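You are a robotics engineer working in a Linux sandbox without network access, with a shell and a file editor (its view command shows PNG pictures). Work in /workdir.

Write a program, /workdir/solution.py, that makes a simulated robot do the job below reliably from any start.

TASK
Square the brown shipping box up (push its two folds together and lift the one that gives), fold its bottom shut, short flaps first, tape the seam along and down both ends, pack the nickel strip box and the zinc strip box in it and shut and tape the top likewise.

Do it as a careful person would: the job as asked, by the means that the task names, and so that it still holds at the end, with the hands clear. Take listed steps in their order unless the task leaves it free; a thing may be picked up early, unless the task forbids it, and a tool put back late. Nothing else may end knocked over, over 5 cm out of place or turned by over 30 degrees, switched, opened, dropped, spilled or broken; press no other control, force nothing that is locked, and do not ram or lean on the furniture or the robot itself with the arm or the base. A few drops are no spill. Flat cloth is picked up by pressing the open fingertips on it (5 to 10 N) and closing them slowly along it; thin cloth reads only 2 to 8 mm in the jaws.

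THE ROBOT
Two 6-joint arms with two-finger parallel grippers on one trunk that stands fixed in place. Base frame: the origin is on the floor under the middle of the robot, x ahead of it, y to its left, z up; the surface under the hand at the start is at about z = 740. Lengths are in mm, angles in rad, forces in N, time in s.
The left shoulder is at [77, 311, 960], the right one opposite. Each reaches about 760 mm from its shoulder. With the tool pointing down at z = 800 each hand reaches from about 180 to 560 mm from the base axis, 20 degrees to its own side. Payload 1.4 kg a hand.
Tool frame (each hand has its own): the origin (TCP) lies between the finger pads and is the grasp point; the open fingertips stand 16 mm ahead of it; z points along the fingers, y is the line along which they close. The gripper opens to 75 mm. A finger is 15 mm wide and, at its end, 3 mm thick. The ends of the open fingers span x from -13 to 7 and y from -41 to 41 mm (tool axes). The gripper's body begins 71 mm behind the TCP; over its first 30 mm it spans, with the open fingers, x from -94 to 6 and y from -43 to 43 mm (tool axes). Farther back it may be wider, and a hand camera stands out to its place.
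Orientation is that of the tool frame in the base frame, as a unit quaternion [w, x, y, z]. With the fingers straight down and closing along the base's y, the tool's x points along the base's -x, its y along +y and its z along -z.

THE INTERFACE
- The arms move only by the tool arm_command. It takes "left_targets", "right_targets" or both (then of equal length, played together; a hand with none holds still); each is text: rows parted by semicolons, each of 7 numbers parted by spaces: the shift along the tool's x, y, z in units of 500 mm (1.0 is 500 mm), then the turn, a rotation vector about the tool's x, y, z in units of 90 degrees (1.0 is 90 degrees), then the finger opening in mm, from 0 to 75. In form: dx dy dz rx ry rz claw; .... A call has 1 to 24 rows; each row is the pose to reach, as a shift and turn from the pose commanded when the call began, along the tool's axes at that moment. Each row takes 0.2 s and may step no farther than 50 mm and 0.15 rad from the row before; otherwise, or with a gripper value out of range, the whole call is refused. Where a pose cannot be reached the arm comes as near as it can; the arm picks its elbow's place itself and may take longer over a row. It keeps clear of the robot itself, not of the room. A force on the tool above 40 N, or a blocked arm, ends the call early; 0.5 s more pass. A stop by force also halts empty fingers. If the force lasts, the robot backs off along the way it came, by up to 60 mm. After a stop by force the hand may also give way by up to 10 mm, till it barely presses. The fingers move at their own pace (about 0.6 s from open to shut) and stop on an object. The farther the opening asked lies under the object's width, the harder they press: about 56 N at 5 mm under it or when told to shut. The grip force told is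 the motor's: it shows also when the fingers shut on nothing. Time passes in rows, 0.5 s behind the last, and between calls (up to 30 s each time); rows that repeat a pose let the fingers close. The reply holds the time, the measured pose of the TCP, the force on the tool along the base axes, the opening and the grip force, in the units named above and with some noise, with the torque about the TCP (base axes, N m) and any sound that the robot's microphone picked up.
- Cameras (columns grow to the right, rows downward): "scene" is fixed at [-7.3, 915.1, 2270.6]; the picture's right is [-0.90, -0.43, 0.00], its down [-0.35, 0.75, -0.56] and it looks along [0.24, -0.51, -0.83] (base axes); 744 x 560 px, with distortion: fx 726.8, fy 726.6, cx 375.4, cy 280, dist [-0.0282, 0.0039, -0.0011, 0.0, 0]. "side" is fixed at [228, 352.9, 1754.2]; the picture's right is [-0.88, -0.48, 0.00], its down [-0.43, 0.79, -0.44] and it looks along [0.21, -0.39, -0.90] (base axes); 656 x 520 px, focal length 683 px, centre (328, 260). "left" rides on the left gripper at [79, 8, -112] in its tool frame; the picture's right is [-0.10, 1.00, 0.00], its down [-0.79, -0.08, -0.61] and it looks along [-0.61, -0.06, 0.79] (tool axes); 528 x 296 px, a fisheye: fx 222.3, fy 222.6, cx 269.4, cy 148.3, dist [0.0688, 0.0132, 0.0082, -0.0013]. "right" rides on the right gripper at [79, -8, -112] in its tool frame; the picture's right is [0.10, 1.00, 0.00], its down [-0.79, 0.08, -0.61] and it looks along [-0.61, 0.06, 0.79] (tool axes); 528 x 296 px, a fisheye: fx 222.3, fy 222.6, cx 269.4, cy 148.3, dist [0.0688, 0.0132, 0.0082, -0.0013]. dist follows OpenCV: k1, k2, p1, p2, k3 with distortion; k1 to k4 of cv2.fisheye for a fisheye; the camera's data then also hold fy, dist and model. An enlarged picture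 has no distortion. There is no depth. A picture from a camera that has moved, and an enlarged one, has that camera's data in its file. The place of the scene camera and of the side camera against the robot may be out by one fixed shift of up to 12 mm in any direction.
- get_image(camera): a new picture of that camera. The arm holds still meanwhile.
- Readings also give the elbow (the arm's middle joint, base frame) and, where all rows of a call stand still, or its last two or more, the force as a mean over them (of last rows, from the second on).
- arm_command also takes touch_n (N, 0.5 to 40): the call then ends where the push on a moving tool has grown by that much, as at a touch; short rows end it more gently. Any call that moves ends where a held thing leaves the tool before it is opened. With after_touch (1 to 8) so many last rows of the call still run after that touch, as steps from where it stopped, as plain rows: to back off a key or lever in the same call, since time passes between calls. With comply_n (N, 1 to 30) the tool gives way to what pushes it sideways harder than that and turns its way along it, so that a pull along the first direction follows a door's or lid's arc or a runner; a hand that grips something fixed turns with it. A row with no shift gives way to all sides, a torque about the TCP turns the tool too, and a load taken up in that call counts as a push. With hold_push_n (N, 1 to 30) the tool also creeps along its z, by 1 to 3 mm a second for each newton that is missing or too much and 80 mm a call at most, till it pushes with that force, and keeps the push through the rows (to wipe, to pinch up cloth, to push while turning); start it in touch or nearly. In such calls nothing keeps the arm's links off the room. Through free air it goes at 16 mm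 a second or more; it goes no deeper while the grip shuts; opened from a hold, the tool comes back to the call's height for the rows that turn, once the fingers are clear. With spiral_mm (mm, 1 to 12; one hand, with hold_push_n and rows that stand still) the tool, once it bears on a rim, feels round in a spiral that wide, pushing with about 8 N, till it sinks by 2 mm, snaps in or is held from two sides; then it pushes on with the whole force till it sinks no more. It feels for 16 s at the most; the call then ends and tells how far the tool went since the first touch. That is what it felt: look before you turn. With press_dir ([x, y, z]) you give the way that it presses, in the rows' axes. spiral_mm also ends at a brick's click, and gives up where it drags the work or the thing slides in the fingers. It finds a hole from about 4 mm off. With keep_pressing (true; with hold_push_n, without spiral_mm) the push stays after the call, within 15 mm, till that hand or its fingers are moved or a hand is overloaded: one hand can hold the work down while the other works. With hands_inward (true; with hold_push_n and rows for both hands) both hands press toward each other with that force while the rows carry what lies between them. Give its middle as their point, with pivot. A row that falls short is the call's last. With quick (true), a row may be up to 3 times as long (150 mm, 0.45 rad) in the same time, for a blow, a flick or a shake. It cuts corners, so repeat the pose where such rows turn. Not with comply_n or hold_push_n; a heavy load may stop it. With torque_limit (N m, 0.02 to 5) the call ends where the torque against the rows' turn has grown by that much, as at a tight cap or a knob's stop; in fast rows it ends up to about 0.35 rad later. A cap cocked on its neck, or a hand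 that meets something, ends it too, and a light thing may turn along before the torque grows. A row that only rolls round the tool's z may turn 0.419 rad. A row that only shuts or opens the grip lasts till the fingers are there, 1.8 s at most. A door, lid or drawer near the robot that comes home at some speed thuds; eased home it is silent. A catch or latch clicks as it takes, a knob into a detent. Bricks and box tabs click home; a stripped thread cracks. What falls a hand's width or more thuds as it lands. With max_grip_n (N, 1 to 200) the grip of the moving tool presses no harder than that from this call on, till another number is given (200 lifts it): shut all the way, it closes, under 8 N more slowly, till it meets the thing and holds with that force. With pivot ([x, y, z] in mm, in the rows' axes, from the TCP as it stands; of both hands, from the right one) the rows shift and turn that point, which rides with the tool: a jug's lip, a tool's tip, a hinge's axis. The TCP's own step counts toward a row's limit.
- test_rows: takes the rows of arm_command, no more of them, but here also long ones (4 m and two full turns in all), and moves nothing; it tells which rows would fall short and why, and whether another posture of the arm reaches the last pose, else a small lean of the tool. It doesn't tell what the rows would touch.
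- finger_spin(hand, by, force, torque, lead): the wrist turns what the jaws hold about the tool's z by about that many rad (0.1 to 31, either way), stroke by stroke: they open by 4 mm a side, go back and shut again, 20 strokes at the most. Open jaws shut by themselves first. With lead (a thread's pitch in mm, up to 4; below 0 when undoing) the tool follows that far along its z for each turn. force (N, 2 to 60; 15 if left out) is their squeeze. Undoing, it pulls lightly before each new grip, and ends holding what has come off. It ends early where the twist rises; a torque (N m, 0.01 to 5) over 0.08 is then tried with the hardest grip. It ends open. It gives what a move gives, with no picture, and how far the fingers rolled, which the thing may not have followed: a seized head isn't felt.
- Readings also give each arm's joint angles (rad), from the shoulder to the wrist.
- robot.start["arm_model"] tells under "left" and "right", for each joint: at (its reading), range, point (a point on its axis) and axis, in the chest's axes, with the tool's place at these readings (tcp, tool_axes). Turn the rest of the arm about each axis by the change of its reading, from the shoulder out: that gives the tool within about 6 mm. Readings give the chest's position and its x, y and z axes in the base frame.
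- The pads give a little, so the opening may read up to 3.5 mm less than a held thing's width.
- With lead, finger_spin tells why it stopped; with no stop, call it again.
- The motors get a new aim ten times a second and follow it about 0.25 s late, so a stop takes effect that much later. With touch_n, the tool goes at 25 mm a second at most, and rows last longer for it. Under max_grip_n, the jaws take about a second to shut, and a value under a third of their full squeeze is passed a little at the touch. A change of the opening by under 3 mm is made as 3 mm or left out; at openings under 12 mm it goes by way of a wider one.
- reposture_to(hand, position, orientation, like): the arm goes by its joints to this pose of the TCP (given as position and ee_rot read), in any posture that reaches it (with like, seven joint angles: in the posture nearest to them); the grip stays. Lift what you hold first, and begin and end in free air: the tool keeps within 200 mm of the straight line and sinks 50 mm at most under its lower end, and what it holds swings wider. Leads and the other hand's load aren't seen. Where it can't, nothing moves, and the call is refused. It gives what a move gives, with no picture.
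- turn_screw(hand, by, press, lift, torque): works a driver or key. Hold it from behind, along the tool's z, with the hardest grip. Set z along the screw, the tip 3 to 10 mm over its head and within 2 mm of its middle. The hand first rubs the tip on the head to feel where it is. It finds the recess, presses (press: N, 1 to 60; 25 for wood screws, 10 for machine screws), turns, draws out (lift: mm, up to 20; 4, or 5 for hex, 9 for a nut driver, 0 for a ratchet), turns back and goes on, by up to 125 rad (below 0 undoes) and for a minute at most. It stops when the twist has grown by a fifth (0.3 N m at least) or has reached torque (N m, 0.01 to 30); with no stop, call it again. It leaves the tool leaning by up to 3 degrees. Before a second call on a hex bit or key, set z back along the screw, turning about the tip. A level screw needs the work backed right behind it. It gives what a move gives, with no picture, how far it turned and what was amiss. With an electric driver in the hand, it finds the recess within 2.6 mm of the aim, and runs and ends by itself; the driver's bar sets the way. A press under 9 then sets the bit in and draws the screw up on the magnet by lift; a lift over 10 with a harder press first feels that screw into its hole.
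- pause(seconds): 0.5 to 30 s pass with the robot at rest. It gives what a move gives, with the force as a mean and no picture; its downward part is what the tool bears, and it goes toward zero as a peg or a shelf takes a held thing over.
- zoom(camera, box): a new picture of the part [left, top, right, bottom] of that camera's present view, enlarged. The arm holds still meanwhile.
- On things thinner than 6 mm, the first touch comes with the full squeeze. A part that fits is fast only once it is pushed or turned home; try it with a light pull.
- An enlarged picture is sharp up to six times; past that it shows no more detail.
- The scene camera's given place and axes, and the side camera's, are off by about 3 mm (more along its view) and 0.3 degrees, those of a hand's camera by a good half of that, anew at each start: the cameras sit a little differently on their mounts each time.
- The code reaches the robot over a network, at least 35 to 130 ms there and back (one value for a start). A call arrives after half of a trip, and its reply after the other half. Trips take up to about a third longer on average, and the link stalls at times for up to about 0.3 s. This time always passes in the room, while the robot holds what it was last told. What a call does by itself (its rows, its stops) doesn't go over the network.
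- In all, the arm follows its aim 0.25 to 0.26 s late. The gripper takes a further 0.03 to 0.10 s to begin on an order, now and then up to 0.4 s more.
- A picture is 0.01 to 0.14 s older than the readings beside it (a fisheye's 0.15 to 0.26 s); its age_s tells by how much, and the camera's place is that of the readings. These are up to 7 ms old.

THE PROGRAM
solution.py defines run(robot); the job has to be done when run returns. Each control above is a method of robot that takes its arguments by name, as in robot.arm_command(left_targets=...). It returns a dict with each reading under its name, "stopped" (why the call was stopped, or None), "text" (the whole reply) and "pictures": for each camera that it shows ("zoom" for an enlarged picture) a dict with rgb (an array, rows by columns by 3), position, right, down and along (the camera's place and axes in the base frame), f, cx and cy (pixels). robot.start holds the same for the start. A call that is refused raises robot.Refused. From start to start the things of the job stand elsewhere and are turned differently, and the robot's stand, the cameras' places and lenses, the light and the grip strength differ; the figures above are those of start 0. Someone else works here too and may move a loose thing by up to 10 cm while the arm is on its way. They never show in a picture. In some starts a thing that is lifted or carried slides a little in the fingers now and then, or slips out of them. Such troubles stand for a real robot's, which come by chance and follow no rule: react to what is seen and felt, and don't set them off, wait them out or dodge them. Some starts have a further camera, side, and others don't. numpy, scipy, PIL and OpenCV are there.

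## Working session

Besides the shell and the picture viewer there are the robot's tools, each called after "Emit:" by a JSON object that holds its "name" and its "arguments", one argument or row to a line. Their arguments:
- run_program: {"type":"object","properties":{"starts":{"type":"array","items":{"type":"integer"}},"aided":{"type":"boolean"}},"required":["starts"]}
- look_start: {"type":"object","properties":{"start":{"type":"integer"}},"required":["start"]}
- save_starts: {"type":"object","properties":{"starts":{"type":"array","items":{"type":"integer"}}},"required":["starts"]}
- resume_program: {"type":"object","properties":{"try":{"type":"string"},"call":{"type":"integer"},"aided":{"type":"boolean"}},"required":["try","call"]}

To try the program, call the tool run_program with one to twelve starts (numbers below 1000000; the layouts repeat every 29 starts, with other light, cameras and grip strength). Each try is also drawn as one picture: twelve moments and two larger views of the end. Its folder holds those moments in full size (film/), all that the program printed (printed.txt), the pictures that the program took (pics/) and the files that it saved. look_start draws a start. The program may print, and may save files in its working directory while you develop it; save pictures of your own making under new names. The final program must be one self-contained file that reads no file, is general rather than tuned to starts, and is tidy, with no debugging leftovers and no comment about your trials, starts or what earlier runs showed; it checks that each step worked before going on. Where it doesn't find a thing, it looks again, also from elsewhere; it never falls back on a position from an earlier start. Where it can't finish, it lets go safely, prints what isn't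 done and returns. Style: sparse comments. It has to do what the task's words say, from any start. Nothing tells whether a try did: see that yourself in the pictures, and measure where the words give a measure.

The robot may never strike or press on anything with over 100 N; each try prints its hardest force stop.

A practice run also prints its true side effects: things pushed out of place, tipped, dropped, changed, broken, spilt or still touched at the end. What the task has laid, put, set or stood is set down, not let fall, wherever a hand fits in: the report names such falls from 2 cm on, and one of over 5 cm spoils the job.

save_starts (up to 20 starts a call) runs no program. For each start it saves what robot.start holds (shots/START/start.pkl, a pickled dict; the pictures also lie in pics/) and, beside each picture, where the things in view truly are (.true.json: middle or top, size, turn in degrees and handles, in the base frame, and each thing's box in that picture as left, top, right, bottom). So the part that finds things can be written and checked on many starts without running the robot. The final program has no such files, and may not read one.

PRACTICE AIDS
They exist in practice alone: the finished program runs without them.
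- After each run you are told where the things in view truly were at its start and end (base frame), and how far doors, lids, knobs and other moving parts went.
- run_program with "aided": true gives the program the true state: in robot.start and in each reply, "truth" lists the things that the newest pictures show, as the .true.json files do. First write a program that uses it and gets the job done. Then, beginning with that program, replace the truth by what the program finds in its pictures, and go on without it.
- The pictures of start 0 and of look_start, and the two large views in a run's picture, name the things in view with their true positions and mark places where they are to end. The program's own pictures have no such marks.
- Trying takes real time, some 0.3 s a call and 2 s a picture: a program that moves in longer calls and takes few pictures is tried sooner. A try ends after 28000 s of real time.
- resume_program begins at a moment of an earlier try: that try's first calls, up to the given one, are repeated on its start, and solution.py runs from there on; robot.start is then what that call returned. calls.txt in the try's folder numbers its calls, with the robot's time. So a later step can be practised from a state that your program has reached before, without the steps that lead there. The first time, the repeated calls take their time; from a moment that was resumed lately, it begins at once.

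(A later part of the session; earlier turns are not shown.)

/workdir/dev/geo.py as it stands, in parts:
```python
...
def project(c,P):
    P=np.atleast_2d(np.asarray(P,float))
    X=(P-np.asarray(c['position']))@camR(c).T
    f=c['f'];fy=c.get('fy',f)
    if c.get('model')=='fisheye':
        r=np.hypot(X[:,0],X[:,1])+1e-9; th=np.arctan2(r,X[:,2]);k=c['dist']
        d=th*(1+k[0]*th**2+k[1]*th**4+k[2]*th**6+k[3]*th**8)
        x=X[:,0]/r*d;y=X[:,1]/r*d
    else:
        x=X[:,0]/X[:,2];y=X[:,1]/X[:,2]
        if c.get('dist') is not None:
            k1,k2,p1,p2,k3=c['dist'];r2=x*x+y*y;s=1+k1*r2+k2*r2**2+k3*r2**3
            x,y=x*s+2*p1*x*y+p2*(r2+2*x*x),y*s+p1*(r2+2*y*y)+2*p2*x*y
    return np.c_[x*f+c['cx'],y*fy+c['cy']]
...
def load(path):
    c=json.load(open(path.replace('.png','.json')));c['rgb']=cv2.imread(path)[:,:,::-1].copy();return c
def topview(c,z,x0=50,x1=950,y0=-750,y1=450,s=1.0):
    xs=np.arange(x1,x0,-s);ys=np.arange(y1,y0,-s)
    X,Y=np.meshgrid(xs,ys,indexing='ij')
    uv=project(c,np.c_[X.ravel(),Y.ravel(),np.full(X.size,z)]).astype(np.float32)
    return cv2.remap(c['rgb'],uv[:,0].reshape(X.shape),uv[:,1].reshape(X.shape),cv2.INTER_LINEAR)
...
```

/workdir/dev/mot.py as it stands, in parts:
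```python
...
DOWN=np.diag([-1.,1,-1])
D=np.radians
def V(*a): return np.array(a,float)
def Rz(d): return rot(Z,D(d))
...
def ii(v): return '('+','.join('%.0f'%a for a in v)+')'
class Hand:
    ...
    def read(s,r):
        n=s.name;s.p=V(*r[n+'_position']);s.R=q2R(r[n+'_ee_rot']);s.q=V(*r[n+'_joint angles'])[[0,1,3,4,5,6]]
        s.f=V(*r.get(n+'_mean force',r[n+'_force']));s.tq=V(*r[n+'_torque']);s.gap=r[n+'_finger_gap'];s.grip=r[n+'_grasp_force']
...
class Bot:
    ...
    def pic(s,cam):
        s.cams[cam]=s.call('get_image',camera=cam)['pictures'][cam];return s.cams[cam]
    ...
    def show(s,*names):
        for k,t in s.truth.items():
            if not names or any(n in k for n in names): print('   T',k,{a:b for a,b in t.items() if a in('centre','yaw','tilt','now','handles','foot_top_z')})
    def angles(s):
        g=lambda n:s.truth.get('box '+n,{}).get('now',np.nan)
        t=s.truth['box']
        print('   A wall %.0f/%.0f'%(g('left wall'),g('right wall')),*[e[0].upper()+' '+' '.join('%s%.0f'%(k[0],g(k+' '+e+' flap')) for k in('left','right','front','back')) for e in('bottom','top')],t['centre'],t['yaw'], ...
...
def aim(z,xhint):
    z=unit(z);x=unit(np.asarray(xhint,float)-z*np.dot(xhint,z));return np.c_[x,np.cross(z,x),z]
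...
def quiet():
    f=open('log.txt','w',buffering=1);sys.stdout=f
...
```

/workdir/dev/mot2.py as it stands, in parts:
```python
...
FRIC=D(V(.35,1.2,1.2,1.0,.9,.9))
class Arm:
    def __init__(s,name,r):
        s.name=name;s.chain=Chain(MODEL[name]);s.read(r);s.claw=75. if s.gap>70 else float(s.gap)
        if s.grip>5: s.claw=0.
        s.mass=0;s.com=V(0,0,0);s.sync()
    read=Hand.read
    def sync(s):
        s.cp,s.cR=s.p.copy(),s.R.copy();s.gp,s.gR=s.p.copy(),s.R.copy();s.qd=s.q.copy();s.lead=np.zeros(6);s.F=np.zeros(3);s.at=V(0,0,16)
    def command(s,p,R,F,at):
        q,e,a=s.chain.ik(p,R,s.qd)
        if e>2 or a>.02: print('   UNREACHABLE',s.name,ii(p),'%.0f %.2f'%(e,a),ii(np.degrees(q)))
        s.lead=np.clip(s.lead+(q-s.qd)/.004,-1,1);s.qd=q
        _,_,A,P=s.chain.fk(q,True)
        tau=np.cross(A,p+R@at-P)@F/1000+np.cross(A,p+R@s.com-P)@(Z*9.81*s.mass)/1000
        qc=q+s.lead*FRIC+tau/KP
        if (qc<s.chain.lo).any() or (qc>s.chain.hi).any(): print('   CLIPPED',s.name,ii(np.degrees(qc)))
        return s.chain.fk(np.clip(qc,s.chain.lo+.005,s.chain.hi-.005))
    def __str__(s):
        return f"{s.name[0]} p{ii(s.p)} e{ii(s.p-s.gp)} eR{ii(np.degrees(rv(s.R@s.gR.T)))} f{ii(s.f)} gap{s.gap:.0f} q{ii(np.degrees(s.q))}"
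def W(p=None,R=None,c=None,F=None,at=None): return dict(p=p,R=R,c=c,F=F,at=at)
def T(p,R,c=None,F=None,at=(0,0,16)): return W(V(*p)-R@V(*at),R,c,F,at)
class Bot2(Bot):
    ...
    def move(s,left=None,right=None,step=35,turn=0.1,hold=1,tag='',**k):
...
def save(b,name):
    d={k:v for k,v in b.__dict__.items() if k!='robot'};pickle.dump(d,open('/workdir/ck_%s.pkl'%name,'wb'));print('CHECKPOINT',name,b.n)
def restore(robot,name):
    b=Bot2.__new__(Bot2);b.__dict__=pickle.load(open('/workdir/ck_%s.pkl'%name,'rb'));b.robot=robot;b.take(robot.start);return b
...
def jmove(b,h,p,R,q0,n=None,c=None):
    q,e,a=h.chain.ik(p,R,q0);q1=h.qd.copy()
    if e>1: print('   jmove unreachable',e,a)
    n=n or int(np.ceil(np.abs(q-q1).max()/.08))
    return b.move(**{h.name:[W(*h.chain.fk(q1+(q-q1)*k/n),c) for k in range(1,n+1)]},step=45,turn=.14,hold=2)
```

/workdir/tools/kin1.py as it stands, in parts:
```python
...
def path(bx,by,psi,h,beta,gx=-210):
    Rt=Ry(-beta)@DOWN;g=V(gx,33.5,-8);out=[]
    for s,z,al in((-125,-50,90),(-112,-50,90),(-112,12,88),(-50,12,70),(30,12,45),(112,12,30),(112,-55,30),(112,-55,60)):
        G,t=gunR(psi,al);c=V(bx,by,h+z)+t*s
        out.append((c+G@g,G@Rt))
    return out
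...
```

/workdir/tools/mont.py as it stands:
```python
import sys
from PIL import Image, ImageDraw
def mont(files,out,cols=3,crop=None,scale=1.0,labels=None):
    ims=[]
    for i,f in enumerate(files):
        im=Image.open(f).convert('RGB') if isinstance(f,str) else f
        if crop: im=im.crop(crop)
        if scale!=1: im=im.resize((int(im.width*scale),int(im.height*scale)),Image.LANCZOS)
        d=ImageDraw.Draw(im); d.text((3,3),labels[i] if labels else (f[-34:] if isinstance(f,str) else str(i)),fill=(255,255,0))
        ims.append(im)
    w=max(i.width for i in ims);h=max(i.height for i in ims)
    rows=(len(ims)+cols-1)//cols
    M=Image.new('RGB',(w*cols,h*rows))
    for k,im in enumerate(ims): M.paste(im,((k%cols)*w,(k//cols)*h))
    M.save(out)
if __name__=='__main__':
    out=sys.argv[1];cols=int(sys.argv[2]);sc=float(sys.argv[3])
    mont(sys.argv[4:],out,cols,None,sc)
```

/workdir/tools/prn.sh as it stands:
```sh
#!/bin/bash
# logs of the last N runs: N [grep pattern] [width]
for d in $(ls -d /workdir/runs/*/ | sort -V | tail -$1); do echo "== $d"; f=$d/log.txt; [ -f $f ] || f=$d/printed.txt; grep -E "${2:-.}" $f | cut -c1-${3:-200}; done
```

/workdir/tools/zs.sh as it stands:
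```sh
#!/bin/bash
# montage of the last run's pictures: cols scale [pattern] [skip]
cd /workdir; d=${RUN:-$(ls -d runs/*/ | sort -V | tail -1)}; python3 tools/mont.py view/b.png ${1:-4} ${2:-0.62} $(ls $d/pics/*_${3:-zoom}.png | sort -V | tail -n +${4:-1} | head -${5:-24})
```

Emit:
{"name": "resume_program", "arguments": {
  "try": "027_start26",
  "call": 75,
  "aided": true
}}

```text
start 26: the program ran to its end; ended at 178 s after 41 calls; force stops 0; side effects: none; picture: runs/035_start26/film.png
truly, at the start (base frame, mm): brown shipping box middle [350.0, -105.0, 742.0], turned -90.0 degrees; nickel strip box middle [361.0, 136.0, 758.0], turned 115.0 degrees; brown shipping box inside top [310.0, -105.0, 813.0], turned -90.0 degrees; zinc strip box middle [473.0, 180.0, 758.0], turned 133.0 degrees; brown shipping box left bottom flap middle [273.0, -75.0, 748.0], turned to 0.0 degrees (shut 90.0, open 0.0); brown shipping box front bottom flap middle [269.0, -105.0, 742.0], turned to 0.0 degrees (shut 90.0, open 0.0); brown shipping box left wall middle [350.0, -75.0, 748.0], turned to 2.0 degrees (shut 90.0, open 0.0); brown shipping box back bottom flap middle [269.0, -245.0, 751.0], turned to 0.0 degrees (shut 90.0, open 0.0); brown shipping box back wall middle [350.0, -245.0, 751.0], turned to 178.0 degrees (shut 90.0, open 0.0); brown shipping box left top flap middle [427.0, -75.0, 748.0], turned to 0.0 degrees (shut 90.0, open 0.0); brown shipping box front top flap middle [431.0, -105.0, 742.0], turned to 0.0 degrees (shut 90.0, open 0.0); brown shipping box right bottom flap middle [273.0, -275.0, 744.0], turned to -0.0 degrees (shut 90.0, open 0.0); brown shipping box right wall middle [350.0, -275.0, 744.0], turned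 to 2.0 degrees (shut 90.0, open 0.0); brown shipping box back top flap middle [431.0, -245.0, 751.0], turned to 0.0 degrees (shut 90.0, open 0.0); brown shipping box right top flap middle [428.0, -275.0, 744.0], turned to -0.0 degrees (shut 90.0, open 0.0); red tape gun middle [389.0, -488.0, 769.0], turned 5.0 degrees
truly, at the end (base frame, mm): brown shipping box middle [376.0, -94.0, 742.0], turned -92.0 degrees; nickel strip box middle [246.0, 212.0, 758.0], turned 180.0 degrees; zinc strip box middle [519.0, 223.0, 758.0], turned 179.0 degrees; brown shipping box right wall middle [373.0, -195.0, 814.0], turned to 91.0 degrees (shut 90.0, open 0.0); brown shipping box left wall middle [379.0, 9.0, 814.0], turned to 91.0 degrees (shut 90.0, open 0.0); brown shipping box right top flap middle [451.0, -197.0, 814.0], turned to -0.0 degrees (shut 90.0, open 0.0); brown shipping box right bottom flap middle [296.0, -192.0, 814.0], turned to 0.0 degrees (shut 90.0, open 0.0); brown shipping box left top flap middle [457.0, 6.0, 814.0], turned to 0.6 degrees (shut 90.0, open 0.0); brown shipping box left bottom flap middle [302.0, 11.0, 814.0], turned to -0.0 degrees (shut 90.0, open 0.0); brown shipping box back wall middle [376.0, -92.0, 885.0], turned to 89.0 degrees (shut 90.0, open 0.0); brown shipping box back top flap middle [458.0, -94.0, 885.0], turned to 0.0 degrees (shut 90.0, open 0.0); brown shipping box back bottom flap middle [295.0, -89.0, 885.0], turned to 0.0 degrees (shut 90.0, open 0.0); brown shipping box front top flap middle [458.0, -96.0, 742.0], turned to 0.1 degrees (shut 90.0, open 0.0); brown shipping box front bottom flap middle [295.0, -92.0, 742.0], turned to 0.3 degrees (shut 90.0, open 0.0); red tape gun middle [389.0, -488.0, 769.0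], turned 5.0 degrees; box leaflet middle [714.0, -135.0, 873.0], turned -90.0 degrees
truly, parts that move: brown shipping box left bottom flap turns from 90 (shut) to 0 (open) degrees: 0 at the start, 0 to 0 on the way, -0 at the end; brown shipping box front bottom flap turns from 90 (shut) to 0 (open) degrees: 0 at the start, 0 to 0.3 on the way, 0.3 at the end; brown shipping box left wall turns from 90 (shut) to 0 (open) degrees: 2 at the start, 2 to 124.2 on the way, 91 at the end; brown shipping box back bottom flap turns from 90 (shut) to 0 (open) degrees: 0 at the start, 0 to 0 on the way, 0 at the end; brown shipping box back wall turns from 90 (shut) to 0 (open) degrees: 178 at the start, 55.8 to 178 on the way, 89 at the end; brown shipping box left top flap turns from 90 (shut) to 0 (open) degrees: 0 at the start, 0 to 0.6 on the way, 0.6 at the end; brown shipping box front top flap turns from 90 (shut) to 0 (open) degrees: 0 at the start, 0 to 0.1 on the way, 0.1 at the end; brown shipping box right bottom flap turns from 90 (shut) to 0 (open) degrees: -0 at the start, -0 to -0 on the way, 0 at the end
```

```bash
cd /workdir; tools/prn.sh 1 '^S|===|box|UNRE|rror|unre' 170
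```

```text
== /workdir/runs/035_start26/
===== both sideways
   box [370.5 -16.  814. ] 0.2808594146833859
S  span -17 (378,80,843) (377,-122,818) 122.2 (-0,4,-3) (0,-2,-2) (373,75,843) (370,-105,844)
===== left edge
   box [376. -36. 814.] -0.0
S  span -16 (381,55,870) (378,-139,812) 119.5 (0,4,-1) (0,-2,-1) (381,54,851) (375,-127,849)
===== right sloped edge
   box [378.5 -62.  814. ] -0.2808594146833859
S  span -17 (380,35,836) (375,-167,816) 124.2 (-1,3,-3) (0,-4,-3) (381,29,840) (377,-149,845)
===== right sloped edge open
   box [377.5 -76.  814. ] -1.4040272191042868
S  span -15 (377,23,836) (382,-179,819) 122.9 (-0,3,-3) (-0,-3,-4) (377,17,838) (380,-163,848)
```

```bash
cd /workdir; cat > solution.py <<'E'
import sys;sys.path.insert(0,'/workdir/dev')
from steps import *
def run(robot):
    quiet();b=restore(robot,'c');L,R=b.L,b.R
    def look(): b.pic('right');b.pic('side');b.angles()
    b.move(right=[T((358,-200,960),RR)],left=T((300,300,950),DOWN))
    H=V(370-45.5,-17,884.5)
    def Rp(p,yaw=0): return Rz(yaw)@aim((np.cos(D(p)),0,-np.sin(D(p))),-Y)
    def at(Hh,p,depth,off,c,yaw=0):
        Q=Rp(p,yaw);up=Rz(yaw)@V(np.sin(D(p)),0,np.cos(D(p)))
        return W(Hh+Q[:,2]*(depth-16)+up*off,Q,c)
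    w=at(H-V(85,0,0),35,0,15,60)
    jmove(b,R,w['p']+40*Z,w['R'],R.qd,c=60)
    b.move(right=w);look()
    b.move(right=at(H-V(50,0,0),30,0,15,60),step=15);look()
    b.move(right=at(H,30,17,15,60),step=15);look()
    b.move(right=at(H+V(20,0,40),30,17,12,30),step=10);look()
    b.move(right=at(H+V(45,0,62),30,17,0,12),step=10,hold=2);look()
    b.move(right=W(c=0),hold=4);look()
    b.move(right=at(V(380,-40,980),45,17,0,0),step=15);look()
    b.move(right=at(V(400,-100,980),90,17,0,0),step=15);look()
    b.move(right=at(V(400,-181,940),90,17,0,0,-90),step=15);look()
    b.move(right=at(V(400,-181,903),90,17,0,0,-90),step=8,hold=2);look()
    b.move(right=W(c=30),hold=3);b.move(right=W(R.gp+100*Z));look()
    b.pic('scene');b.show('box')
    save(b,'e')
E
```

```text
(no output)
```

Emit:
{"name": "resume_program", "arguments": {
  "try": "027_start26",
  "call": 75,
  "aided": true
}}

```text
start 26: the program ran to its end; ended at 144 s after 37 calls; force stops 0; side effects: none; picture: runs/036_start26/film.png
truly, at the start (base frame, mm): brown shipping box middle [350.0, -105.0, 742.0], turned -90.0 degrees; nickel strip box middle [361.0, 136.0, 758.0], turned 115.0 degrees; brown shipping box inside top [310.0, -105.0, 813.0], turned -90.0 degrees; zinc strip box middle [473.0, 180.0, 758.0], turned 133.0 degrees; brown shipping box left bottom flap middle [273.0, -75.0, 748.0], turned to 0.0 degrees (shut 90.0, open 0.0); brown shipping box front bottom flap middle [269.0, -105.0, 742.0], turned to 0.0 degrees (shut 90.0, open 0.0); brown shipping box left wall middle [350.0, -75.0, 748.0], turned to 2.0 degrees (shut 90.0, open 0.0); brown shipping box back bottom flap middle [269.0, -245.0, 751.0], turned to 0.0 degrees (shut 90.0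, open 0.0); brown shipping box back wall middle [350.0, -245.0, 751.0], turned to 178.0 degrees (shut 90.0, open 0.0); brown shipping box left top flap middle [427.0, -75.0, 748.0], turned to 0.0 degrees (shut 90.0, open 0.0); brown shipping box front top flap middle [431.0, -105.0, 742.0], turned to 0.0 degrees (shut 90.0, open 0.0); brown shipping box right bottom flap middle [273.0, -275.0, 744.0], turned to -0.0 degrees (shut 90.0, open 0.0); brown shipping box right wall middle [350.0, -275.0, 744.0], turned to 2.0 degrees (shut 90.0, open 0.0); brown shipping box back top flap middle [431.0, -245.0, 751.0], turned to 0.0 degrees (shut 90.0, open 0.0); brown shipping box right top flap middle [428.0, -275.0, 744.0], turned to -0.0 degrees (shut 90.0, open 0.0); red tape gun middle [389.0, -488.0, 769.0], turned 5.0 degrees
truly, at the end (base frame, mm): brown shipping box middle [443.0, -63.0, 742.0], turned -102.0 degrees; nickel strip box middle [246.0, 212.0, 758.0], turned 180.0 degrees; zinc strip box middle [519.0, 223.0, 758.0], turned 179.0 degrees; brown shipping box back wall middle [443.0, -60.0, 885.0], turned to 89.0 degrees (shut 90.0, open 0.0); brown shipping box back bottom flap middle [363.0, -44.0, 884.0], turned to 1.6 degrees (shut 90.0, open 0.0); brown shipping box right wall middle [422.0, -161.0, 814.0], turned to 91.0 degrees (shut 90.0, open 0.0); brown shipping box back top flap middle [523.0, -76.0, 885.0], turned to 0.0 degrees (shut 90.0, open 0.0); brown shipping box right bottom flap middle [347.0, -146.0, 814.0], turned to -0.0 degrees (shut 90.0, open 0.0); brown shipping box right top flap middle [498.0, -177.0, 814.0], turned to -0.0 degrees (shut 90.0, open 0.0); brown shipping box left wall middle [463.0, 38.0, 814.0], turned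 to 91.0 degrees (shut 90.0, open 0.0); brown shipping box front bottom flap middle [363.0, -46.0, 743.0], turned to 1.3 degrees (shut 90.0, open 0.0); brown shipping box left bottom flap middle [388.0, 55.0, 814.0], turned to -1.4 degrees (shut 90.0, open 0.0); brown shipping box left top flap middle [539.0, 23.0, 814.0], turned to -0.0 degrees (shut 90.0, open 0.0); box leaflet middle [714.0, -135.0, 873.0], turned -90.0 degrees; red tape gun middle [389.0, -488.0, 769.0], turned 5.0 degrees
truly, parts that move: brown shipping box left bottom flap turns from 90 (shut) to 0 (open) degrees: 0 at the start, -1.6 to 0.1 on the way, -1.4 at the end; brown shipping box front bottom flap turns from 90 (shut) to 0 (open) degrees: 0 at the start, 0 to 2.7 on the way, 1.3 at the end; brown shipping box left wall turns from 90 (shut) to 0 (open) degrees: 2 at the start, 2 to 121.6 on the way, 91 at the end; brown shipping box back bottom flap turns from 90 (shut) to 0 (open) degrees: 0 at the start, 0 to 14.1 on the way, 1.6 at the end; brown shipping box back wall turns from 90 (shut) to 0 (open) degrees: 178 at the start, 58.4 to 178 on the way, 89 at the end; brown shipping box left top flap turns from 90 (shut) to 0 (open) degrees: 0 at the start, 0 to 0 on the way, -0 at the end; brown shipping box front top flap turns from 90 (shut) to 0 (open) degrees: 0 at the start, 0 to 0.1 on the way, 0.1 at the end; brown shipping box right bottom flap turns from 90 (shut) to 0 (open) degrees: -0 at the start, -0 to -0 on the way, -0 at the end
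```

```bash
cd /workdir; tools/prn.sh 1 . 150 | grep -v '   T '; tools/zs.sh 4 0.55 right; cp view/b.png view/c.png; tools/zs.sh 4 0.45 side
```

```text
== /workdir/runs/036_start26/
76  l p(304,300,967) e(4,0,1) eR(-0,-1,0) f(-0,1,-2) gap0 q(-0,3,104,72,90,-0) r p(360,-211,969) e(2,-1,-4) eR(0,1,-0) f(0,0,-2) gap6 q(-2,17,95,69,52
77  r p(234,-17,943) e(-1,-0,-3) eR(-1,0,0) f(-1,5,-0) gap60 q(83,15,113,43,144,-12)  
78  r p(236,-18,917) e(1,-1,11) eR(-1,-2,1) f(-2,1,6) gap60 q(84,18,117,35,147,-12)  
   A wall 93/93 B l0 r-0 f1 b14 T l-0 r-0 f0 b0 [348.0, -9.0, 742.0] -103.0 0
81  r p(270,-16,917) e(1,1,11) eR(0,-3,-1) f(-3,2,7) gap60 q(79,19,120,22,151,-21)  
   A wall 99/99 B l0 r-0 f2 b12 T l-0 r-0 f0 b0 [386.0, -19.0, 743.0] -104.0 2
84  r p(334,-16,903) e(1,1,6) eR(1,-1,-0) f(-1,-3,4) gap60 q(69,21,122,3,145,-38)  
   A wall 122/122 B l-2 r-0 f3 b7 T l-0 r-0 f0 b0 [439.0, -63.0, 744.0] -100.0 3
87  r p(352,-17,930) e(0,-0,-4) eR(0,0,0) f(0,0,-3) gap30 q(66,18,118,8,142,-42)  
   A wall 91/91 B l-1 r-0 f1 b2 T l-0 r-0 f0 b0 [443.0, -63.0, 742.0] -102.0 0
90  r p(371,-16,944) e(1,1,-2) eR(0,0,0) f(-0,0,-2) gap12 q(63,18,115,8,140,-46)  
   A wall 91/91 B l-1 r-0 f1 b2 T l-0 r-0 f0 b0 [443.0, -63.0, 742.0] -102.0 0
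93  r p(372,-16,944) e(1,1,-2) eR(0,0,0) f(-0,-0,-2) gap0 q(63,18,115,8,140,-46)  
   A wall 91/91 B l-1 r-0 f1 b2 T l-0 r-0 f0 b0 [443.0, -63.0, 742.0] -102.0 0
96  r p(384,-40,978) e(3,-0,-1) eR(0,-0,-0) f(0,-0,-2) gap0 q(56,14,103,34,126,-44)  
   A wall 91/91 B l-1 r-0 f1 b2 T l-0 r-0 f0 b0 [443.0, -63.0, 742.0] -102.0 0
99  r p(402,-100,980) e(2,-0,1) eR(0,-1,-0) f(-5,-4,-3) gap0 q(36,34,60,85,90,-54)  
   A wall 91/91 B l-1 r-0 f1 b2 T l-0 r-0 f0 b0 [443.0, -63.0, 742.0] -102.0 0
102  r p(398,-180,934) e(-2,1,-5) eR(-0,1,0) f(5,2,2) gap0 q(17,30,77,74,90,17)  
   A wall 91/91 B l-1 r-0 f1 b2 T l-0 r-0 f0 b0 [443.0, -63.0, 742.0] -102.0 0
105  r p(398,-180,900) e(-2,1,-2) eR(0,0,-0) f(0,1,2) gap0 q(17,30,84,66,90,17)  
   A wall 91/91 B l-1 r-0 f1 b2 T l-0 r-0 f0 b0 [443.0, -63.0, 742.0] -102.0 0
108  r p(397,-180,900) e(-3,1,-2) eR(0,0,-0) f(-0,-0,2) gap30 q(17,30,84,66,90,17)  
   UNREACHABLE right (400,-181,1002) 5 0.02 (17,31,60,88,90,17)
   CLIPPED right (17,32,59,89,89,18)
109  r p(411,-177,1002) e(11,4,-0) eR(1,-3,-0) f(-6,-1,-1) gap30 q(17,31,60,86,90,17)  
   A wall 91/91 B l-1 r-0 f1 b2 T l-0 r-0 f0 b0 [443.0, -63.0, 742.0] -102.0 0
CHECKPOINT e 112
```

View /workdir/view/b.png

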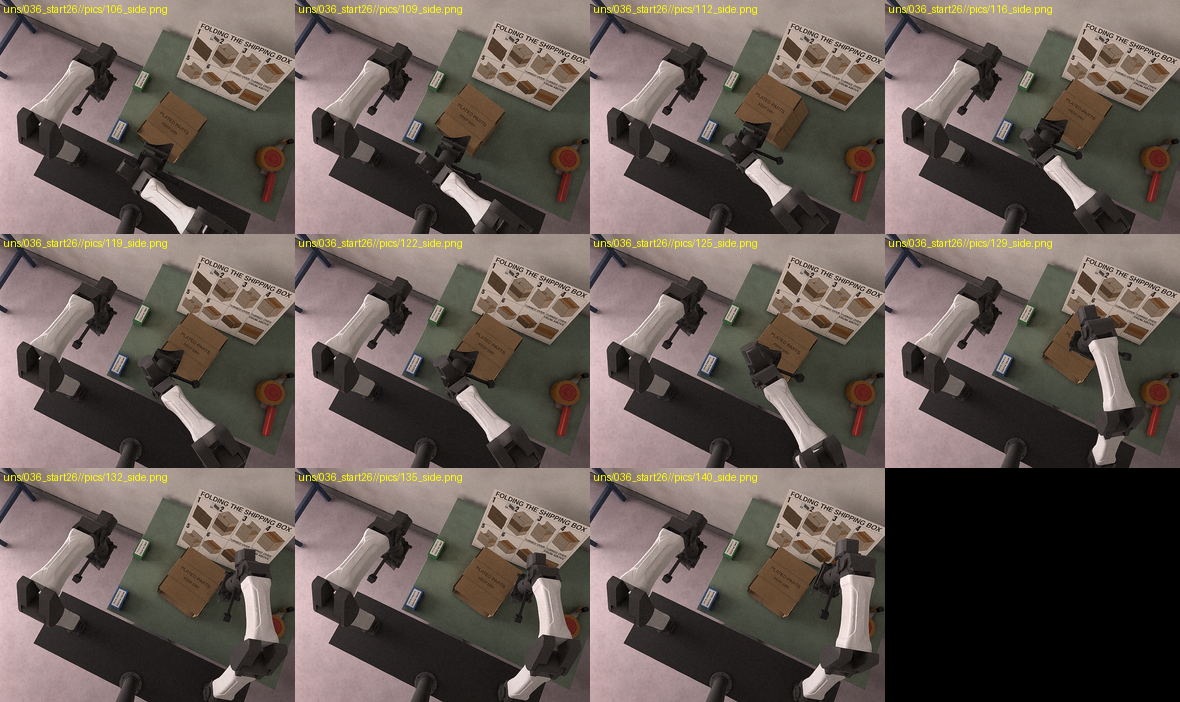

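View /workdir/view/c.png

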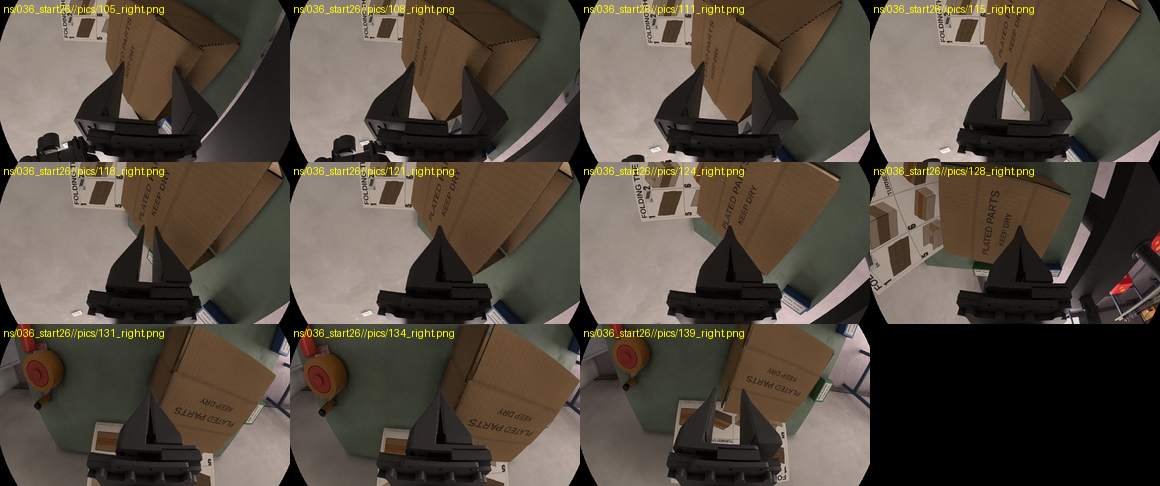

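```bash
cd /workdir; cat > tools/lay.py <<'E'
import sys;sys.path.insert(0,'dev')
from geo import *
import glob
for s in range(29):
    T={}
    for f in glob.glob(f'shots/{s}/pics/*.true.json'):
        for t in json.load(open(f))['things']: T[t['name']]=t
    g=lambda n:(lambda t:'%4.0f %4.0f %4.0f'%(t['centre'][0],t['centre'][1],t.get('yaw',0)) if t else '      -       ')(T.get(n))
    print('%2d'%s,'|'.join(g(n) for n in('brown shipping box','box leaflet','red tape gun','nickel strip box','zinc strip box')),[k for k in T if 'shipping' not in k and k not in('box leaflet','red tape gun','nickel strip box','zinc strip box')])
E
python3 tools/lay.py
cat > /tmp/sh.py <<'E'
import sys;sys.path.insert(0,'/workdir/dev')
from geo import *
ims=[]
for s,cam in((0,'scene'),(0,'side'),(26,'side'),(26,'scene'),(8,'scene'),(8,'side')):
    c=load(f'/workdir/shots/{s}/pics/000_{cam}.png');im=topview(c,900,-250,350,-600,600,2).copy()
    im=np.clip(im*1.6,0,255).astype(np.uint8)
    for x in(0,100,150,200): cv2.line(im,(0,(350-x)//2),(600,(350-x)//2),(0,255,0),1)
    cv2.putText(im,str(np.round(c['position'])),(5,15),0,.5,(255,255,0));ims.append(im)
cv2.imwrite('/workdir/view/b.png',np.vstack([np.hstack(ims[i:i+2]) for i in(0,2,4)])[:,:,::-1])
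E
python3 /tmp/sh.py
```

```text
 0  479  -93  -98|      -       |      -       | 347  118  106| 541  119   28 []
 1  293   -8  -67|      -       | 375 -344    6| 236  174  -59| 372  180  -52 []
 2  377  -64  -62| 746  -85  -90| 519 -381    0| 370  113  147| 560  111  104 []
 3  379 -132   -3| 733  -82  -90| 496 -489   -3| 305   58 -115| 501   96   38 []
 4  284  -54  -93|      -       | 322 -404    9| 266  150 -128| 485  115    0 []
 5  412 -162  -74| 673 -155  -85|      -       | 318   72   49| 506   42   75 []
 6  519  -44 -117|      -       | 484 -377   -5| 376  110  -90| 595  261  125 []
 7  410 -128  -73|      -       | 561 -448    2| 425  120   -4| 568   70 -123 []
 8  300   -5  -90| 664  -35  -90|      -       | 273  173   99| 386  233  -80 []
 9  442  -98  -95|      -       | 468 -417    7| 337  114   86| 448  142  105 []
10  452  -91 -106|      -       | 439 -438    5| 375  137 -178| 552  120  119 []
11  359 -221  -94|      -       | 463 -534    8| 367   61  -10| 499   -3   87 []
12  350   -5  -90| 714  -35  -90| 389 -388    5| 296  288 -137| 416  156 -145 []
13  400  -55  -90|      -       | 439 -438    5| 559  193  -63| 347  111   79 []
14  404 -153  -81|      -       | 492 -480   -4| 315   91 -105| 475  106   25 []
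15  403 -123 -104| 681 -157 -105|      -       | 325  116  -85| 441  130   43 []
16  446 -260  -75| 743 -175  -92| 502 -562   -2| 320  -17  -84| 466   39  180 []
17  360  -87  -57|      -       |      -       | 386  150 -178| 522  220 -171 []
18  363  -41  -74|      -       | 402 -439    8| 290  216   47| 484  154   33 []
19  372  -94  -93| 625 -102  -82| 419 -429   10| 236  193  -93| 343   91  113 []
20  415 -125  -97|      -       | 447 -494   -4| 385   60  132| 522   92   55 []
21  369   16  -93|      -       | 473 -406    3| 352  198  -94| 549  197  -50 []
22  404 -117  -92|      -       | 557 -452   -7| 383  121  -70| 523   72  117 []
23  277 -104  -80| 716   -7  -91|      -       | 292  145 -126| 420   80 -166 []
24  450 -155  -90|      -       |      -       | 372   90 -105| 591   84 -124 []
25  431  -79  -81| 759 -158  -95|      -       | 421  101  -37| 554   59  -63 []
26  350 -105  -90|      -       | 389 -488    5| 361  136  115| 473  180  133 []
27  354 -149  -67| 701  -61  -89| 476 -471    2| 527   87  -67| 340  127   61 []
28  373 -148  -31| 747 -213  -92| 451 -449    9| 282   12   85| 525   29 -172 []
```

View /workdir/view/b.png

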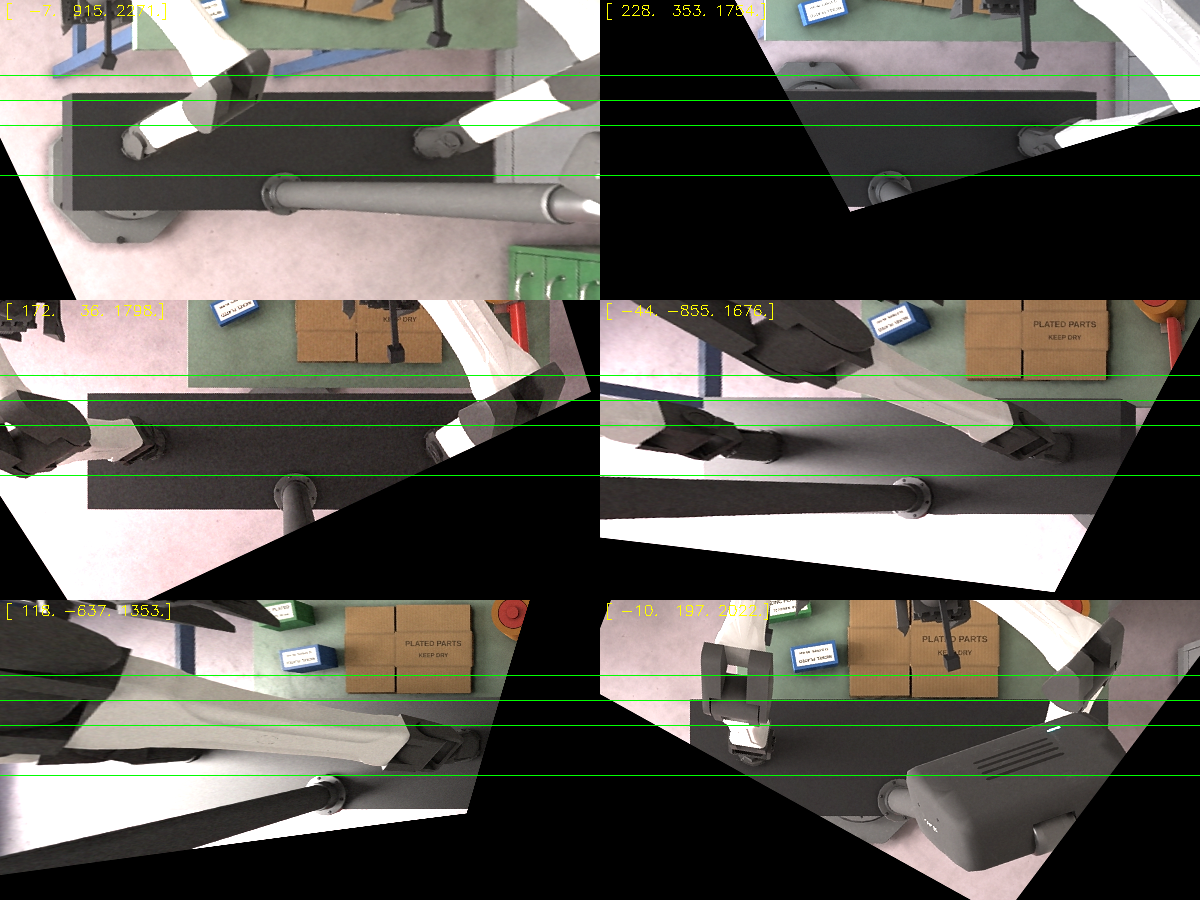

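```bash
cd /workdir; python3 - <<'E'
s=open('dev/mot2.py').read()
s=s.replace("class Arm:","""def handpts(c):
    g=c/2;P=[]
    for sg in(-1,1):
        P+=[(x,sg*(g+w),z) for x,z,w in((6,15,3),(-8,15,3),(6,-32,19),(-55,-32,19),(-95,-52,20),(6,-60,25))]
        P+=[(x,sg*max(43,g+25),z) for x in(-95,-45,6) for z in(-60,-90)]
        P+=[(x,sg*22,z) for x in(65,100) for z in(-100,-138)]
    P+=[(-44+40*np.cos(a),40*np.sin(a),z) for a in np.arange(8)*np.pi/4 for z in(-120,-160,-205)]
    return np.array(P,float)
def clearance(p,R,c):
    P=p+handpts(c)@R.T
    return np.max(np.c_[P[:,0]-160,P[:,2]-897,835-P[:,2]],1).min(),P[np.r_[2:16,18:len(P)],2].min()-740
class Arm:""")
s=s.replace("        s.lead=np.clip(","""        cl=clearance(p,R,s.claw)
        if cl[0]<8 or cl[1]<3: print('   CLEARANCE',s.name,ii(p),ii(cl))
        s.lead=np.clip(""")
open('dev/mot2.py','w').write(s)
E
cat > solution.py <<'E'
import sys;sys.path.insert(0,'/workdir/dev')
from steps import *
def run(robot):
    quiet();b=restore(robot,'c');L,R=b.L,b.R
    def look():
        b.pic('right');b.pic('side');b.angles();t=b.truth
        print('      ',t['box back wall']['centre'],t['box back top flap']['centre'])
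    b.move(right=[T((358,-200,960),RR)],left=T((300,300,950),DOWN))
    H=V(370-45.5,-35,884.5)
    def Rp(p,yaw=0): return Rz(yaw)@aim((np.cos(D(p)),0,-np.sin(D(p))),-Y)
    sg=np.sign(-Rp(55)[2,1]);low=(0,sg*37.5,16)
    def hook(r,be,p): return T(H+r*V(-np.cos(D(be)),0,np.sin(D(be))),Rp(p),75,at=low)
    b.move(right=T(H+V(-90,0,50),Rp(60),75,at=low))
    b.move(right=[T(H+V(-90,0,-24),Rp(55),75,at=low),hook(60,-24,55)],step=15);look()
    b.move(right=[hook(57,be,55+max(0,be-20)*.5) for be in(-10,10,30)],step=8);look()
    b.move(right=[hook(57,be,55+max(0,be-20)*.5) for be in(50,65)],step=8);look()
    def at(Hh,p,depth,c,yaw=0): Q=Rp(p,yaw);return W(Hh+Q[:,2]*(depth-16),Q,c)
    b.move(right=at(H,75,-50,20),step=8);b.move(right=at(H,75,-25,20),step=8);b.move(right=W(c=0),hold=4);look()
    b.move(right=at(V(350,-60,970),75,-25,0),step=15,hold=4);look()
    b.move(right=at(V(370,-100,970),90,-25,0),step=15,hold=4);look()
    b.move(right=at(V(390,-150,970),90,-25,0,90),step=15,hold=4);look()
    save(b,'e')
E
```

```text
(no output)
```

Emit:
{"name": "resume_program", "arguments": {
  "try": "027_start26",
  "call": 75,
  "aided": true
}}

```text
start 26: the program ran to its end; ended at 141 s after 25 calls; force stops 0; side effects: none; picture: runs/037_start26/film.png
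truly, at the start (base frame, mm): brown shipping box middle [350.0, -105.0, 742.0], turned -90.0 degrees; nickel strip box middle [361.0, 136.0, 758.0], turned 115.0 degrees; brown shipping box inside top [310.0, -105.0, 813.0], turned -90.0 degrees; zinc strip box middle [473.0, 180.0, 758.0], turned 133.0 degrees; brown shipping box left bottom flap middle [273.0, -75.0, 748.0], turned to 0.0 degrees (shut 90.0, open 0.0); brown shipping box front bottom flap middle [269.0, -105.0, 742.0], turned to 0.0 degrees (shut 90.0, open 0.0); brown shipping box left wall middle [350.0, -75.0, 748.0], turned to 2.0 degrees (shut 90.0, open 0.0); brown shipping box back bottom flap middle [269.0, -245.0, 751.0], turned to 0.0 degrees (shut 90.0, open 0.0); brown shipping box back wall middle [350.0, -245.0, 751.0], turned to 178.0 degrees (shut 90.0, open 0.0); brown shipping box left top flap middle [427.0, -75.0, 748.0], turned to 0.0 degrees (shut 90.0, open 0.0); brown shipping box front top flap middle [431.0, -105.0, 742.0], turned to 0.0 degrees (shut 90.0, open 0.0); brown shipping box right bottom flap middle [273.0, -275.0, 744.0], turned to -0.0 degrees (shut 90.0, open 0.0); brown shipping box right wall middle [350.0, -275.0, 744.0], turned to 2.0 degrees (shut 90.0, open 0.0); brown shipping box back top flap middle [431.0, -245.0, 751.0], turned to 0.0 degrees (shut 90.0, open 0.0); brown shipping box right top flap middle [428.0, -275.0, 744.0], turned to -0.0 degrees (shut 90.0, open 0.0); red tape gun middle [389.0, -488.0, 769.0], turned 5.0 degrees
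truly, at the end (base frame, mm): brown shipping box middle [388.0, -11.0, 742.0], turned -91.0 degrees; nickel strip box middle [246.0, 212.0, 758.0], turned 180.0 degrees; zinc strip box middle [519.0, 223.0, 758.0], turned 179.0 degrees; brown shipping box back wall middle [388.0, -17.0, 885.0], turned to 92.4 degrees (shut 90.0, open 0.0); brown shipping box right wall middle [387.0, -116.0, 814.0], turned to 87.6 degrees (shut 90.0, open 0.0); brown shipping box right bottom flap middle [310.0, -115.0, 813.0], turned to 0.0 degrees (shut 90.0, open 0.0); brown shipping box back bottom flap middle [307.0, -16.0, 886.0], turned to -0.7 degrees (shut 90.0, open 0.0); brown shipping box right top flap middle [464.0, -117.0, 813.0], turned to -0.0 degrees (shut 90.0, open 0.0); brown shipping box back top flap middle [470.0, -18.0, 885.0], turned to 0.1 degrees (shut 90.0, open 0.0); brown shipping box left bottom flap middle [312.0, 89.0, 814.0], turned to -0.0 degrees (shut 90.0, open 0.0); brown shipping box left wall middle [390.0, 88.0, 814.0], turned to 87.6 degrees (shut 90.0, open 0.0); brown shipping box left top flap middle [467.0, 87.0, 814.0], turned to -0.0 degrees (shut 90.0, open 0.0); brown shipping box front bottom flap middle [307.0, -10.0, 742.0], turned to 0.2 degrees (shut 90.0, open 0.0); brown shipping box front top flap middle [470.0, -12.0, 742.0], turned to 0.6 degrees (shut 90.0, open 0.0); box leaflet middle [714.0, -135.0, 873.0], turned -90.0 degrees; red tape gun middle [389.0, -488.0, 769.0], turned 5.0 degrees
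truly, parts that move: brown shipping box left bottom flap turns from 90 (shut) to 0 (open) degrees: 0 at the start, 0 to 0 on the way, -0 at the end; brown shipping box front bottom flap turns from 90 (shut) to 0 (open) degrees: 0 at the start, 0 to 0.2 on the way, 0.2 at the end; brown shipping box left wall turns from 90 (shut) to 0 (open) degrees: 2 at the start, 2 to 91 on the way, 87.6 at the end; brown shipping box back bottom flap turns from 90 (shut) to 0 (open) degrees: 0 at the start, -0.8 to 0 on the way, -0.7 at the end; brown shipping box back wall turns from 90 (shut) to 0 (open) degrees: 178 at the start, 89 to 178 on the way, 92.4 at the end; brown shipping box left top flap turns from 90 (shut) to 0 (open) degrees: 0 at the start, 0 to 0 on the way, -0 at the end; brown shipping box front top flap turns from 90 (shut) to 0 (open) degrees: 0 at the start, 0 to 0.6 on the way, 0.6 at the end; brown shipping box right bottom flap turns from 90 (shut) to 0 (open) degrees: -0 at the start, -0 to -0 on the way, 0 at the end
```

```bash
cd /workdir; tools/prn.sh 1 . 150 | grep -v '   T '; tools/zs.sh 4 0.55 right; cp view/b.png view/c.png; tools/zs.sh 4 0.45 side; python3 -c "
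import cv2,numpy as np
a=cv2.imread('view/b.png');c=cv2.imread('view/c.png');w=min(a.shape[1],c.shape[1]);cv2.imwrite('view/b.png',np.vstack([a[:,:w],c[:,:w]]))"
```

```text
== /workdir/runs/037_start26/
76  l p(304,300,967) e(4,0,1) eR(-0,-1,0) f(-0,1,-2) gap0 q(-0,3,104,72,90,-0) r p(360,-211,969) e(2,-1,-4) eR(0,1,-0) f(0,0,-2) gap6 q(-2,17,95,69,52
77  r p(257,-35,965) e(-2,-0,-2) eR(-0,0,0) f(0,1,2) gap75 q(70,10,102,57,118,-23)  
78  r p(291,-37,893) e(0,-2,-1) eR(-0,0,-0) f(-2,-5,0) gap75 q(66,16,115,34,122,-28)  
   A wall 91/91 B l-0 r0 f0 b0 T l-0 r-0 f0 b0 [370.0, -17.0, 742.0] -90.0 0
       [370.0, -15.0, 885.0] [451.0, -15.0, 885.0]
81  r p(299,-35,943) e(-1,-0,-3) eR(0,0,0) f(-3,-4,-2) gap75 q(63,14,103,48,116,-30)  
   A wall 88/88 B l-0 r0 f0 b-1 T l-0 r-0 f1 b0 [368.0, -15.0, 756.0] -92.0 8
       [387.0, -19.0, 899.0] [467.0, -21.0, 888.0]
84  r p(334,-34,959) e(0,1,-0) eR(0,-0,-0) f(-4,-5,-3) gap75 q(52,24,81,67,100,-38)  
   A wall 88/88 B l-0 r0 f0 b-1 T l-0 r-0 f1 b0 [388.0, -11.0, 742.0] -91.0 0
       [389.0, -17.0, 885.0] [470.0, -18.0, 885.0]
87  r p(306,-37,943) e(-1,-2,-5) eR(-1,1,0) f(3,4,0) gap20 q(57,20,91,62,103,-34)  
88  r p(313,-36,922) e(-1,-1,-2) eR(-1,0,0) f(0,1,2) gap20 q(56,21,94,57,103,-35)  
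89  r p(314,-37,921) e(0,-2,-3) eR(-1,0,0) f(-0,1,2) gap0 q(56,21,94,56,103,-35)  
   A wall 88/88 B l-0 r0 f0 b-1 T l-0 r-0 f1 b0 [388.0, -11.0, 742.0] -91.0 0
       [388.0, -17.0, 885.0] [470.0, -18.0, 885.0]
92  r p(340,-60,1005) e(0,0,-4) eR(-0,0,0) f(-1,-0,-2) gap0 q(50,20,77,74,101,-41)  
   A wall 88/88 B l-0 r0 f0 b-1 T l-0 r-0 f1 b0 [388.0, -11.0, 742.0] -91.0 0
       [388.0, -17.0, 885.0] [470.0, -18.0, 885.0]
   UNREACHABLE right (370,-100,1011) 10 0.04 (38,29,60,88,90,-52)
   CLIPPED right (38,31,59,89,89,-53)
95  r p(382,-92,1011) e(12,8,0) eR(2,-3,-0) f(-5,-4,-3) gap0 q(38,29,60,87,90,-52)  
   A wall 88/88 B l-0 r0 f0 b-1 T l-0 r-0 f1 b0 [388.0, -11.0, 742.0] -91.0 0
       [388.0, -17.0, 885.0] [470.0, -18.0, 885.0]
   UNREACHABLE right (373,-102,1011) 9 0.04 (38,29,61,88,90,-58)
   CLIPPED right (38,28,62,89,89,-58)
   UNREACHABLE right (376,-104,1011) 7 0.03 (38,28,62,88,90,-63)
   CLIPPED right (38,27,63,89,89,-64)
   UNREACHABLE right (379,-106,1011) 5 0.02 (38,27,63,88,90,-69)
   CLIPPED right (37,26,65,89,89,-70)
   UNREACHABLE right (382,-108,1011) 3 0.01 (37,26,65,88,90,-75)
   CLIPPED right (37,25,66,89,89,-76)
   CLIPPED right (37,24,68,89,89,-82)
   CLIPPED right (33,17,78,84,89,-119)
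   UNREACHABLE right (390,-131,1011) 5 0.12 (33,16,79,85,90,-118)
   CLIPPED right (32,15,80,84,89,-119)
   UNREACHABLE right (390,-135,1011) 10 0.23 (32,15,81,84,90,-118)
   CLIPPED right (31,14,82,83,89,-119)
   UNREACHABLE right (390,-140,1011) 15 0.35 (31,13,82,84,90,-118)
   CLIPPED right (31,12,84,83,89,-119)
   UNREACHABLE right (390,-145,1011) 20 0.46 (30,12,84,84,90,-118)
   CLIPPED right (29,11,85,83,89,-119)
   UNREACHABLE right (390,-150,1011) 26 0.58 (29,10,86,83,90,-118)
   CLIPPED right (28,9,87,82,89,-119)
98  r p(374,-170,1008) e(-16,-20,-3) eR(-0,0,-34) f(4,3,3) gap0 q(29,11,86,83,90,-117)  
   A wall 88/88 B l-0 r0 f0 b-1 T l-0 r-0 f1 b0 [388.0, -11.0, 742.0] -91.0 0
       [388.0, -17.0, 885.0] [470.0, -18.0, 885.0]
CHECKPOINT e 100
```

View /workdir/view/b.png

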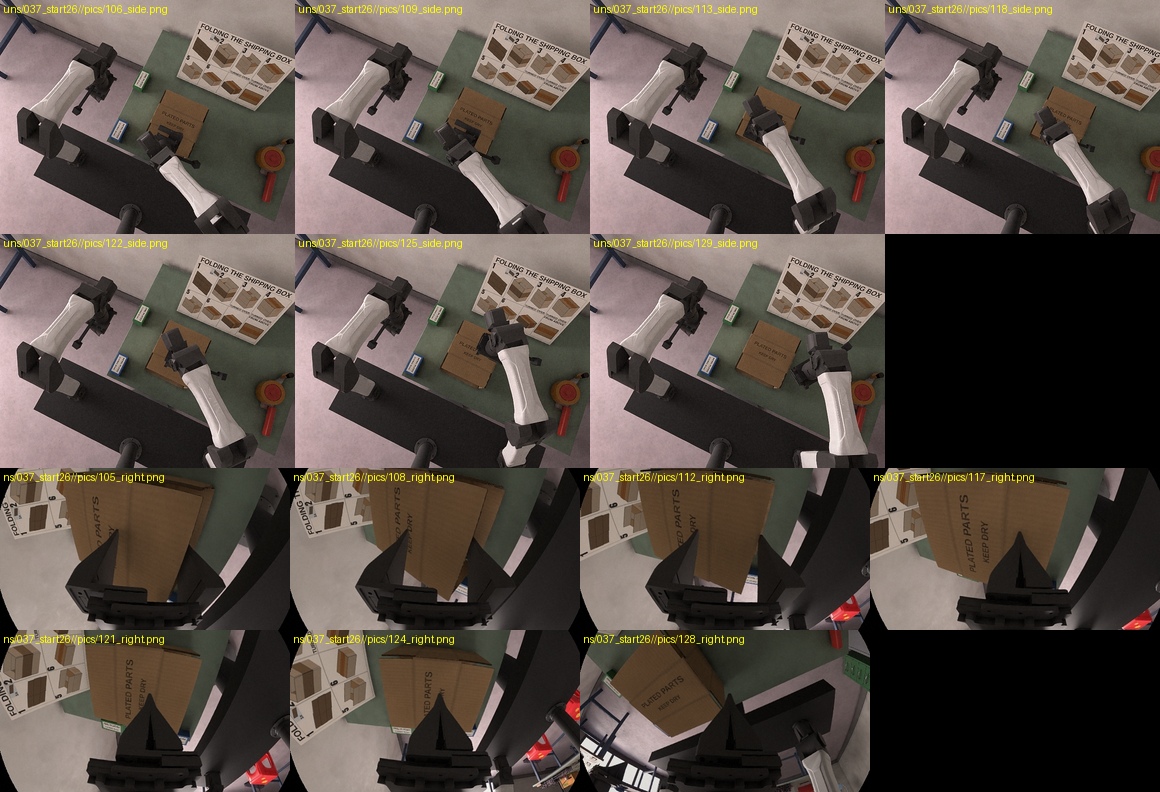

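```bash
cd /workdir; cat >> dev/steps.py <<'E'
def standup(b,c,yaw,c1,yaw1,look=lambda:0):
    R=b.R;Q=Rz(yaw);piv=V(c[0],c[1],740)+Q@V(115.5,-15,0)
    def Rp(p,yw): return Rz(yw)@aim((np.cos(D(p)),0,-np.sin(D(p))),-Y)
    sg=np.sign(-Rp(55,0)[2,1])
    def hook(a,p,depth,gap,off=(0,0,0)): return T(piv+Q@(Ry(a)@V(-231,0,143)+off),Rp(p,yaw),gap,at=(0,sg*gap/2,16-depth))
    b.move(right=hook(0,60,0,75,(-20,0,70)))
    b.move(right=[hook(0,55,15,75,(-15,0,0)),hook(0,40,48,75,(-4,0,-3))],step=15);look()
    b.move(right=[hook(a,40-a,50,g) for a,g in((5,60),(10,45),(15,28),(20,12))],step=10);look()
    b.move(right=W(c=0),hold=4);look()
    E0=piv+Q@Ry(20)@V(-231,0,143);m0=E0+Q@Ry(20)@V(115.5,15,-71.5)
    def carry(a,m,yw,lift):
        m=V(m[0],m[1],740+lift+73*np.cos(D(a))+115.5*np.sin(D(a)))
        return T(m+Rz(yw)@Ry(a)@V(-115.5,-15,71.5),Rp(a,yw),0,at=(0,0,16-50))
    b.move(right=[carry(20,m0,yaw,12)]+[carry(a,m0+(c1-m0)*(a-20)/70,yaw+(yaw1-yaw)*max(0,a-40)/50,15) for a in range(30,91,10)],step=20);look()
    b.move(right=carry(90,c1,yaw1,-1),step=5,hold=2);look()
    b.move(right=W(c=30),hold=3);b.move(right=W(R.gp+70*Z));look()
E
cat > solution.py <<'E'
import sys;sys.path.insert(0,'/workdir/dev')
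from steps import *
def run(robot):
    quiet();b=restore(robot,'c');L,R=b.L,b.R
    def look():
        b.pic('right');b.pic('side');b.angles();t=b.truth
        print('      ',t['box back wall']['centre'],t['box back top flap']['centre'])
    b.move(right=[T((358,-200,960),RR)],left=T((300,300,950),DOWN))
    standup(b,V(370,-17,0),0,V(390,-90,0),-90,look)
    b.move(right=T((330,-300,990),DOWN));b.pic('scene');b.pic('side');b.show('box')
    save(b,'e')
E
```

```text
(no output)
```

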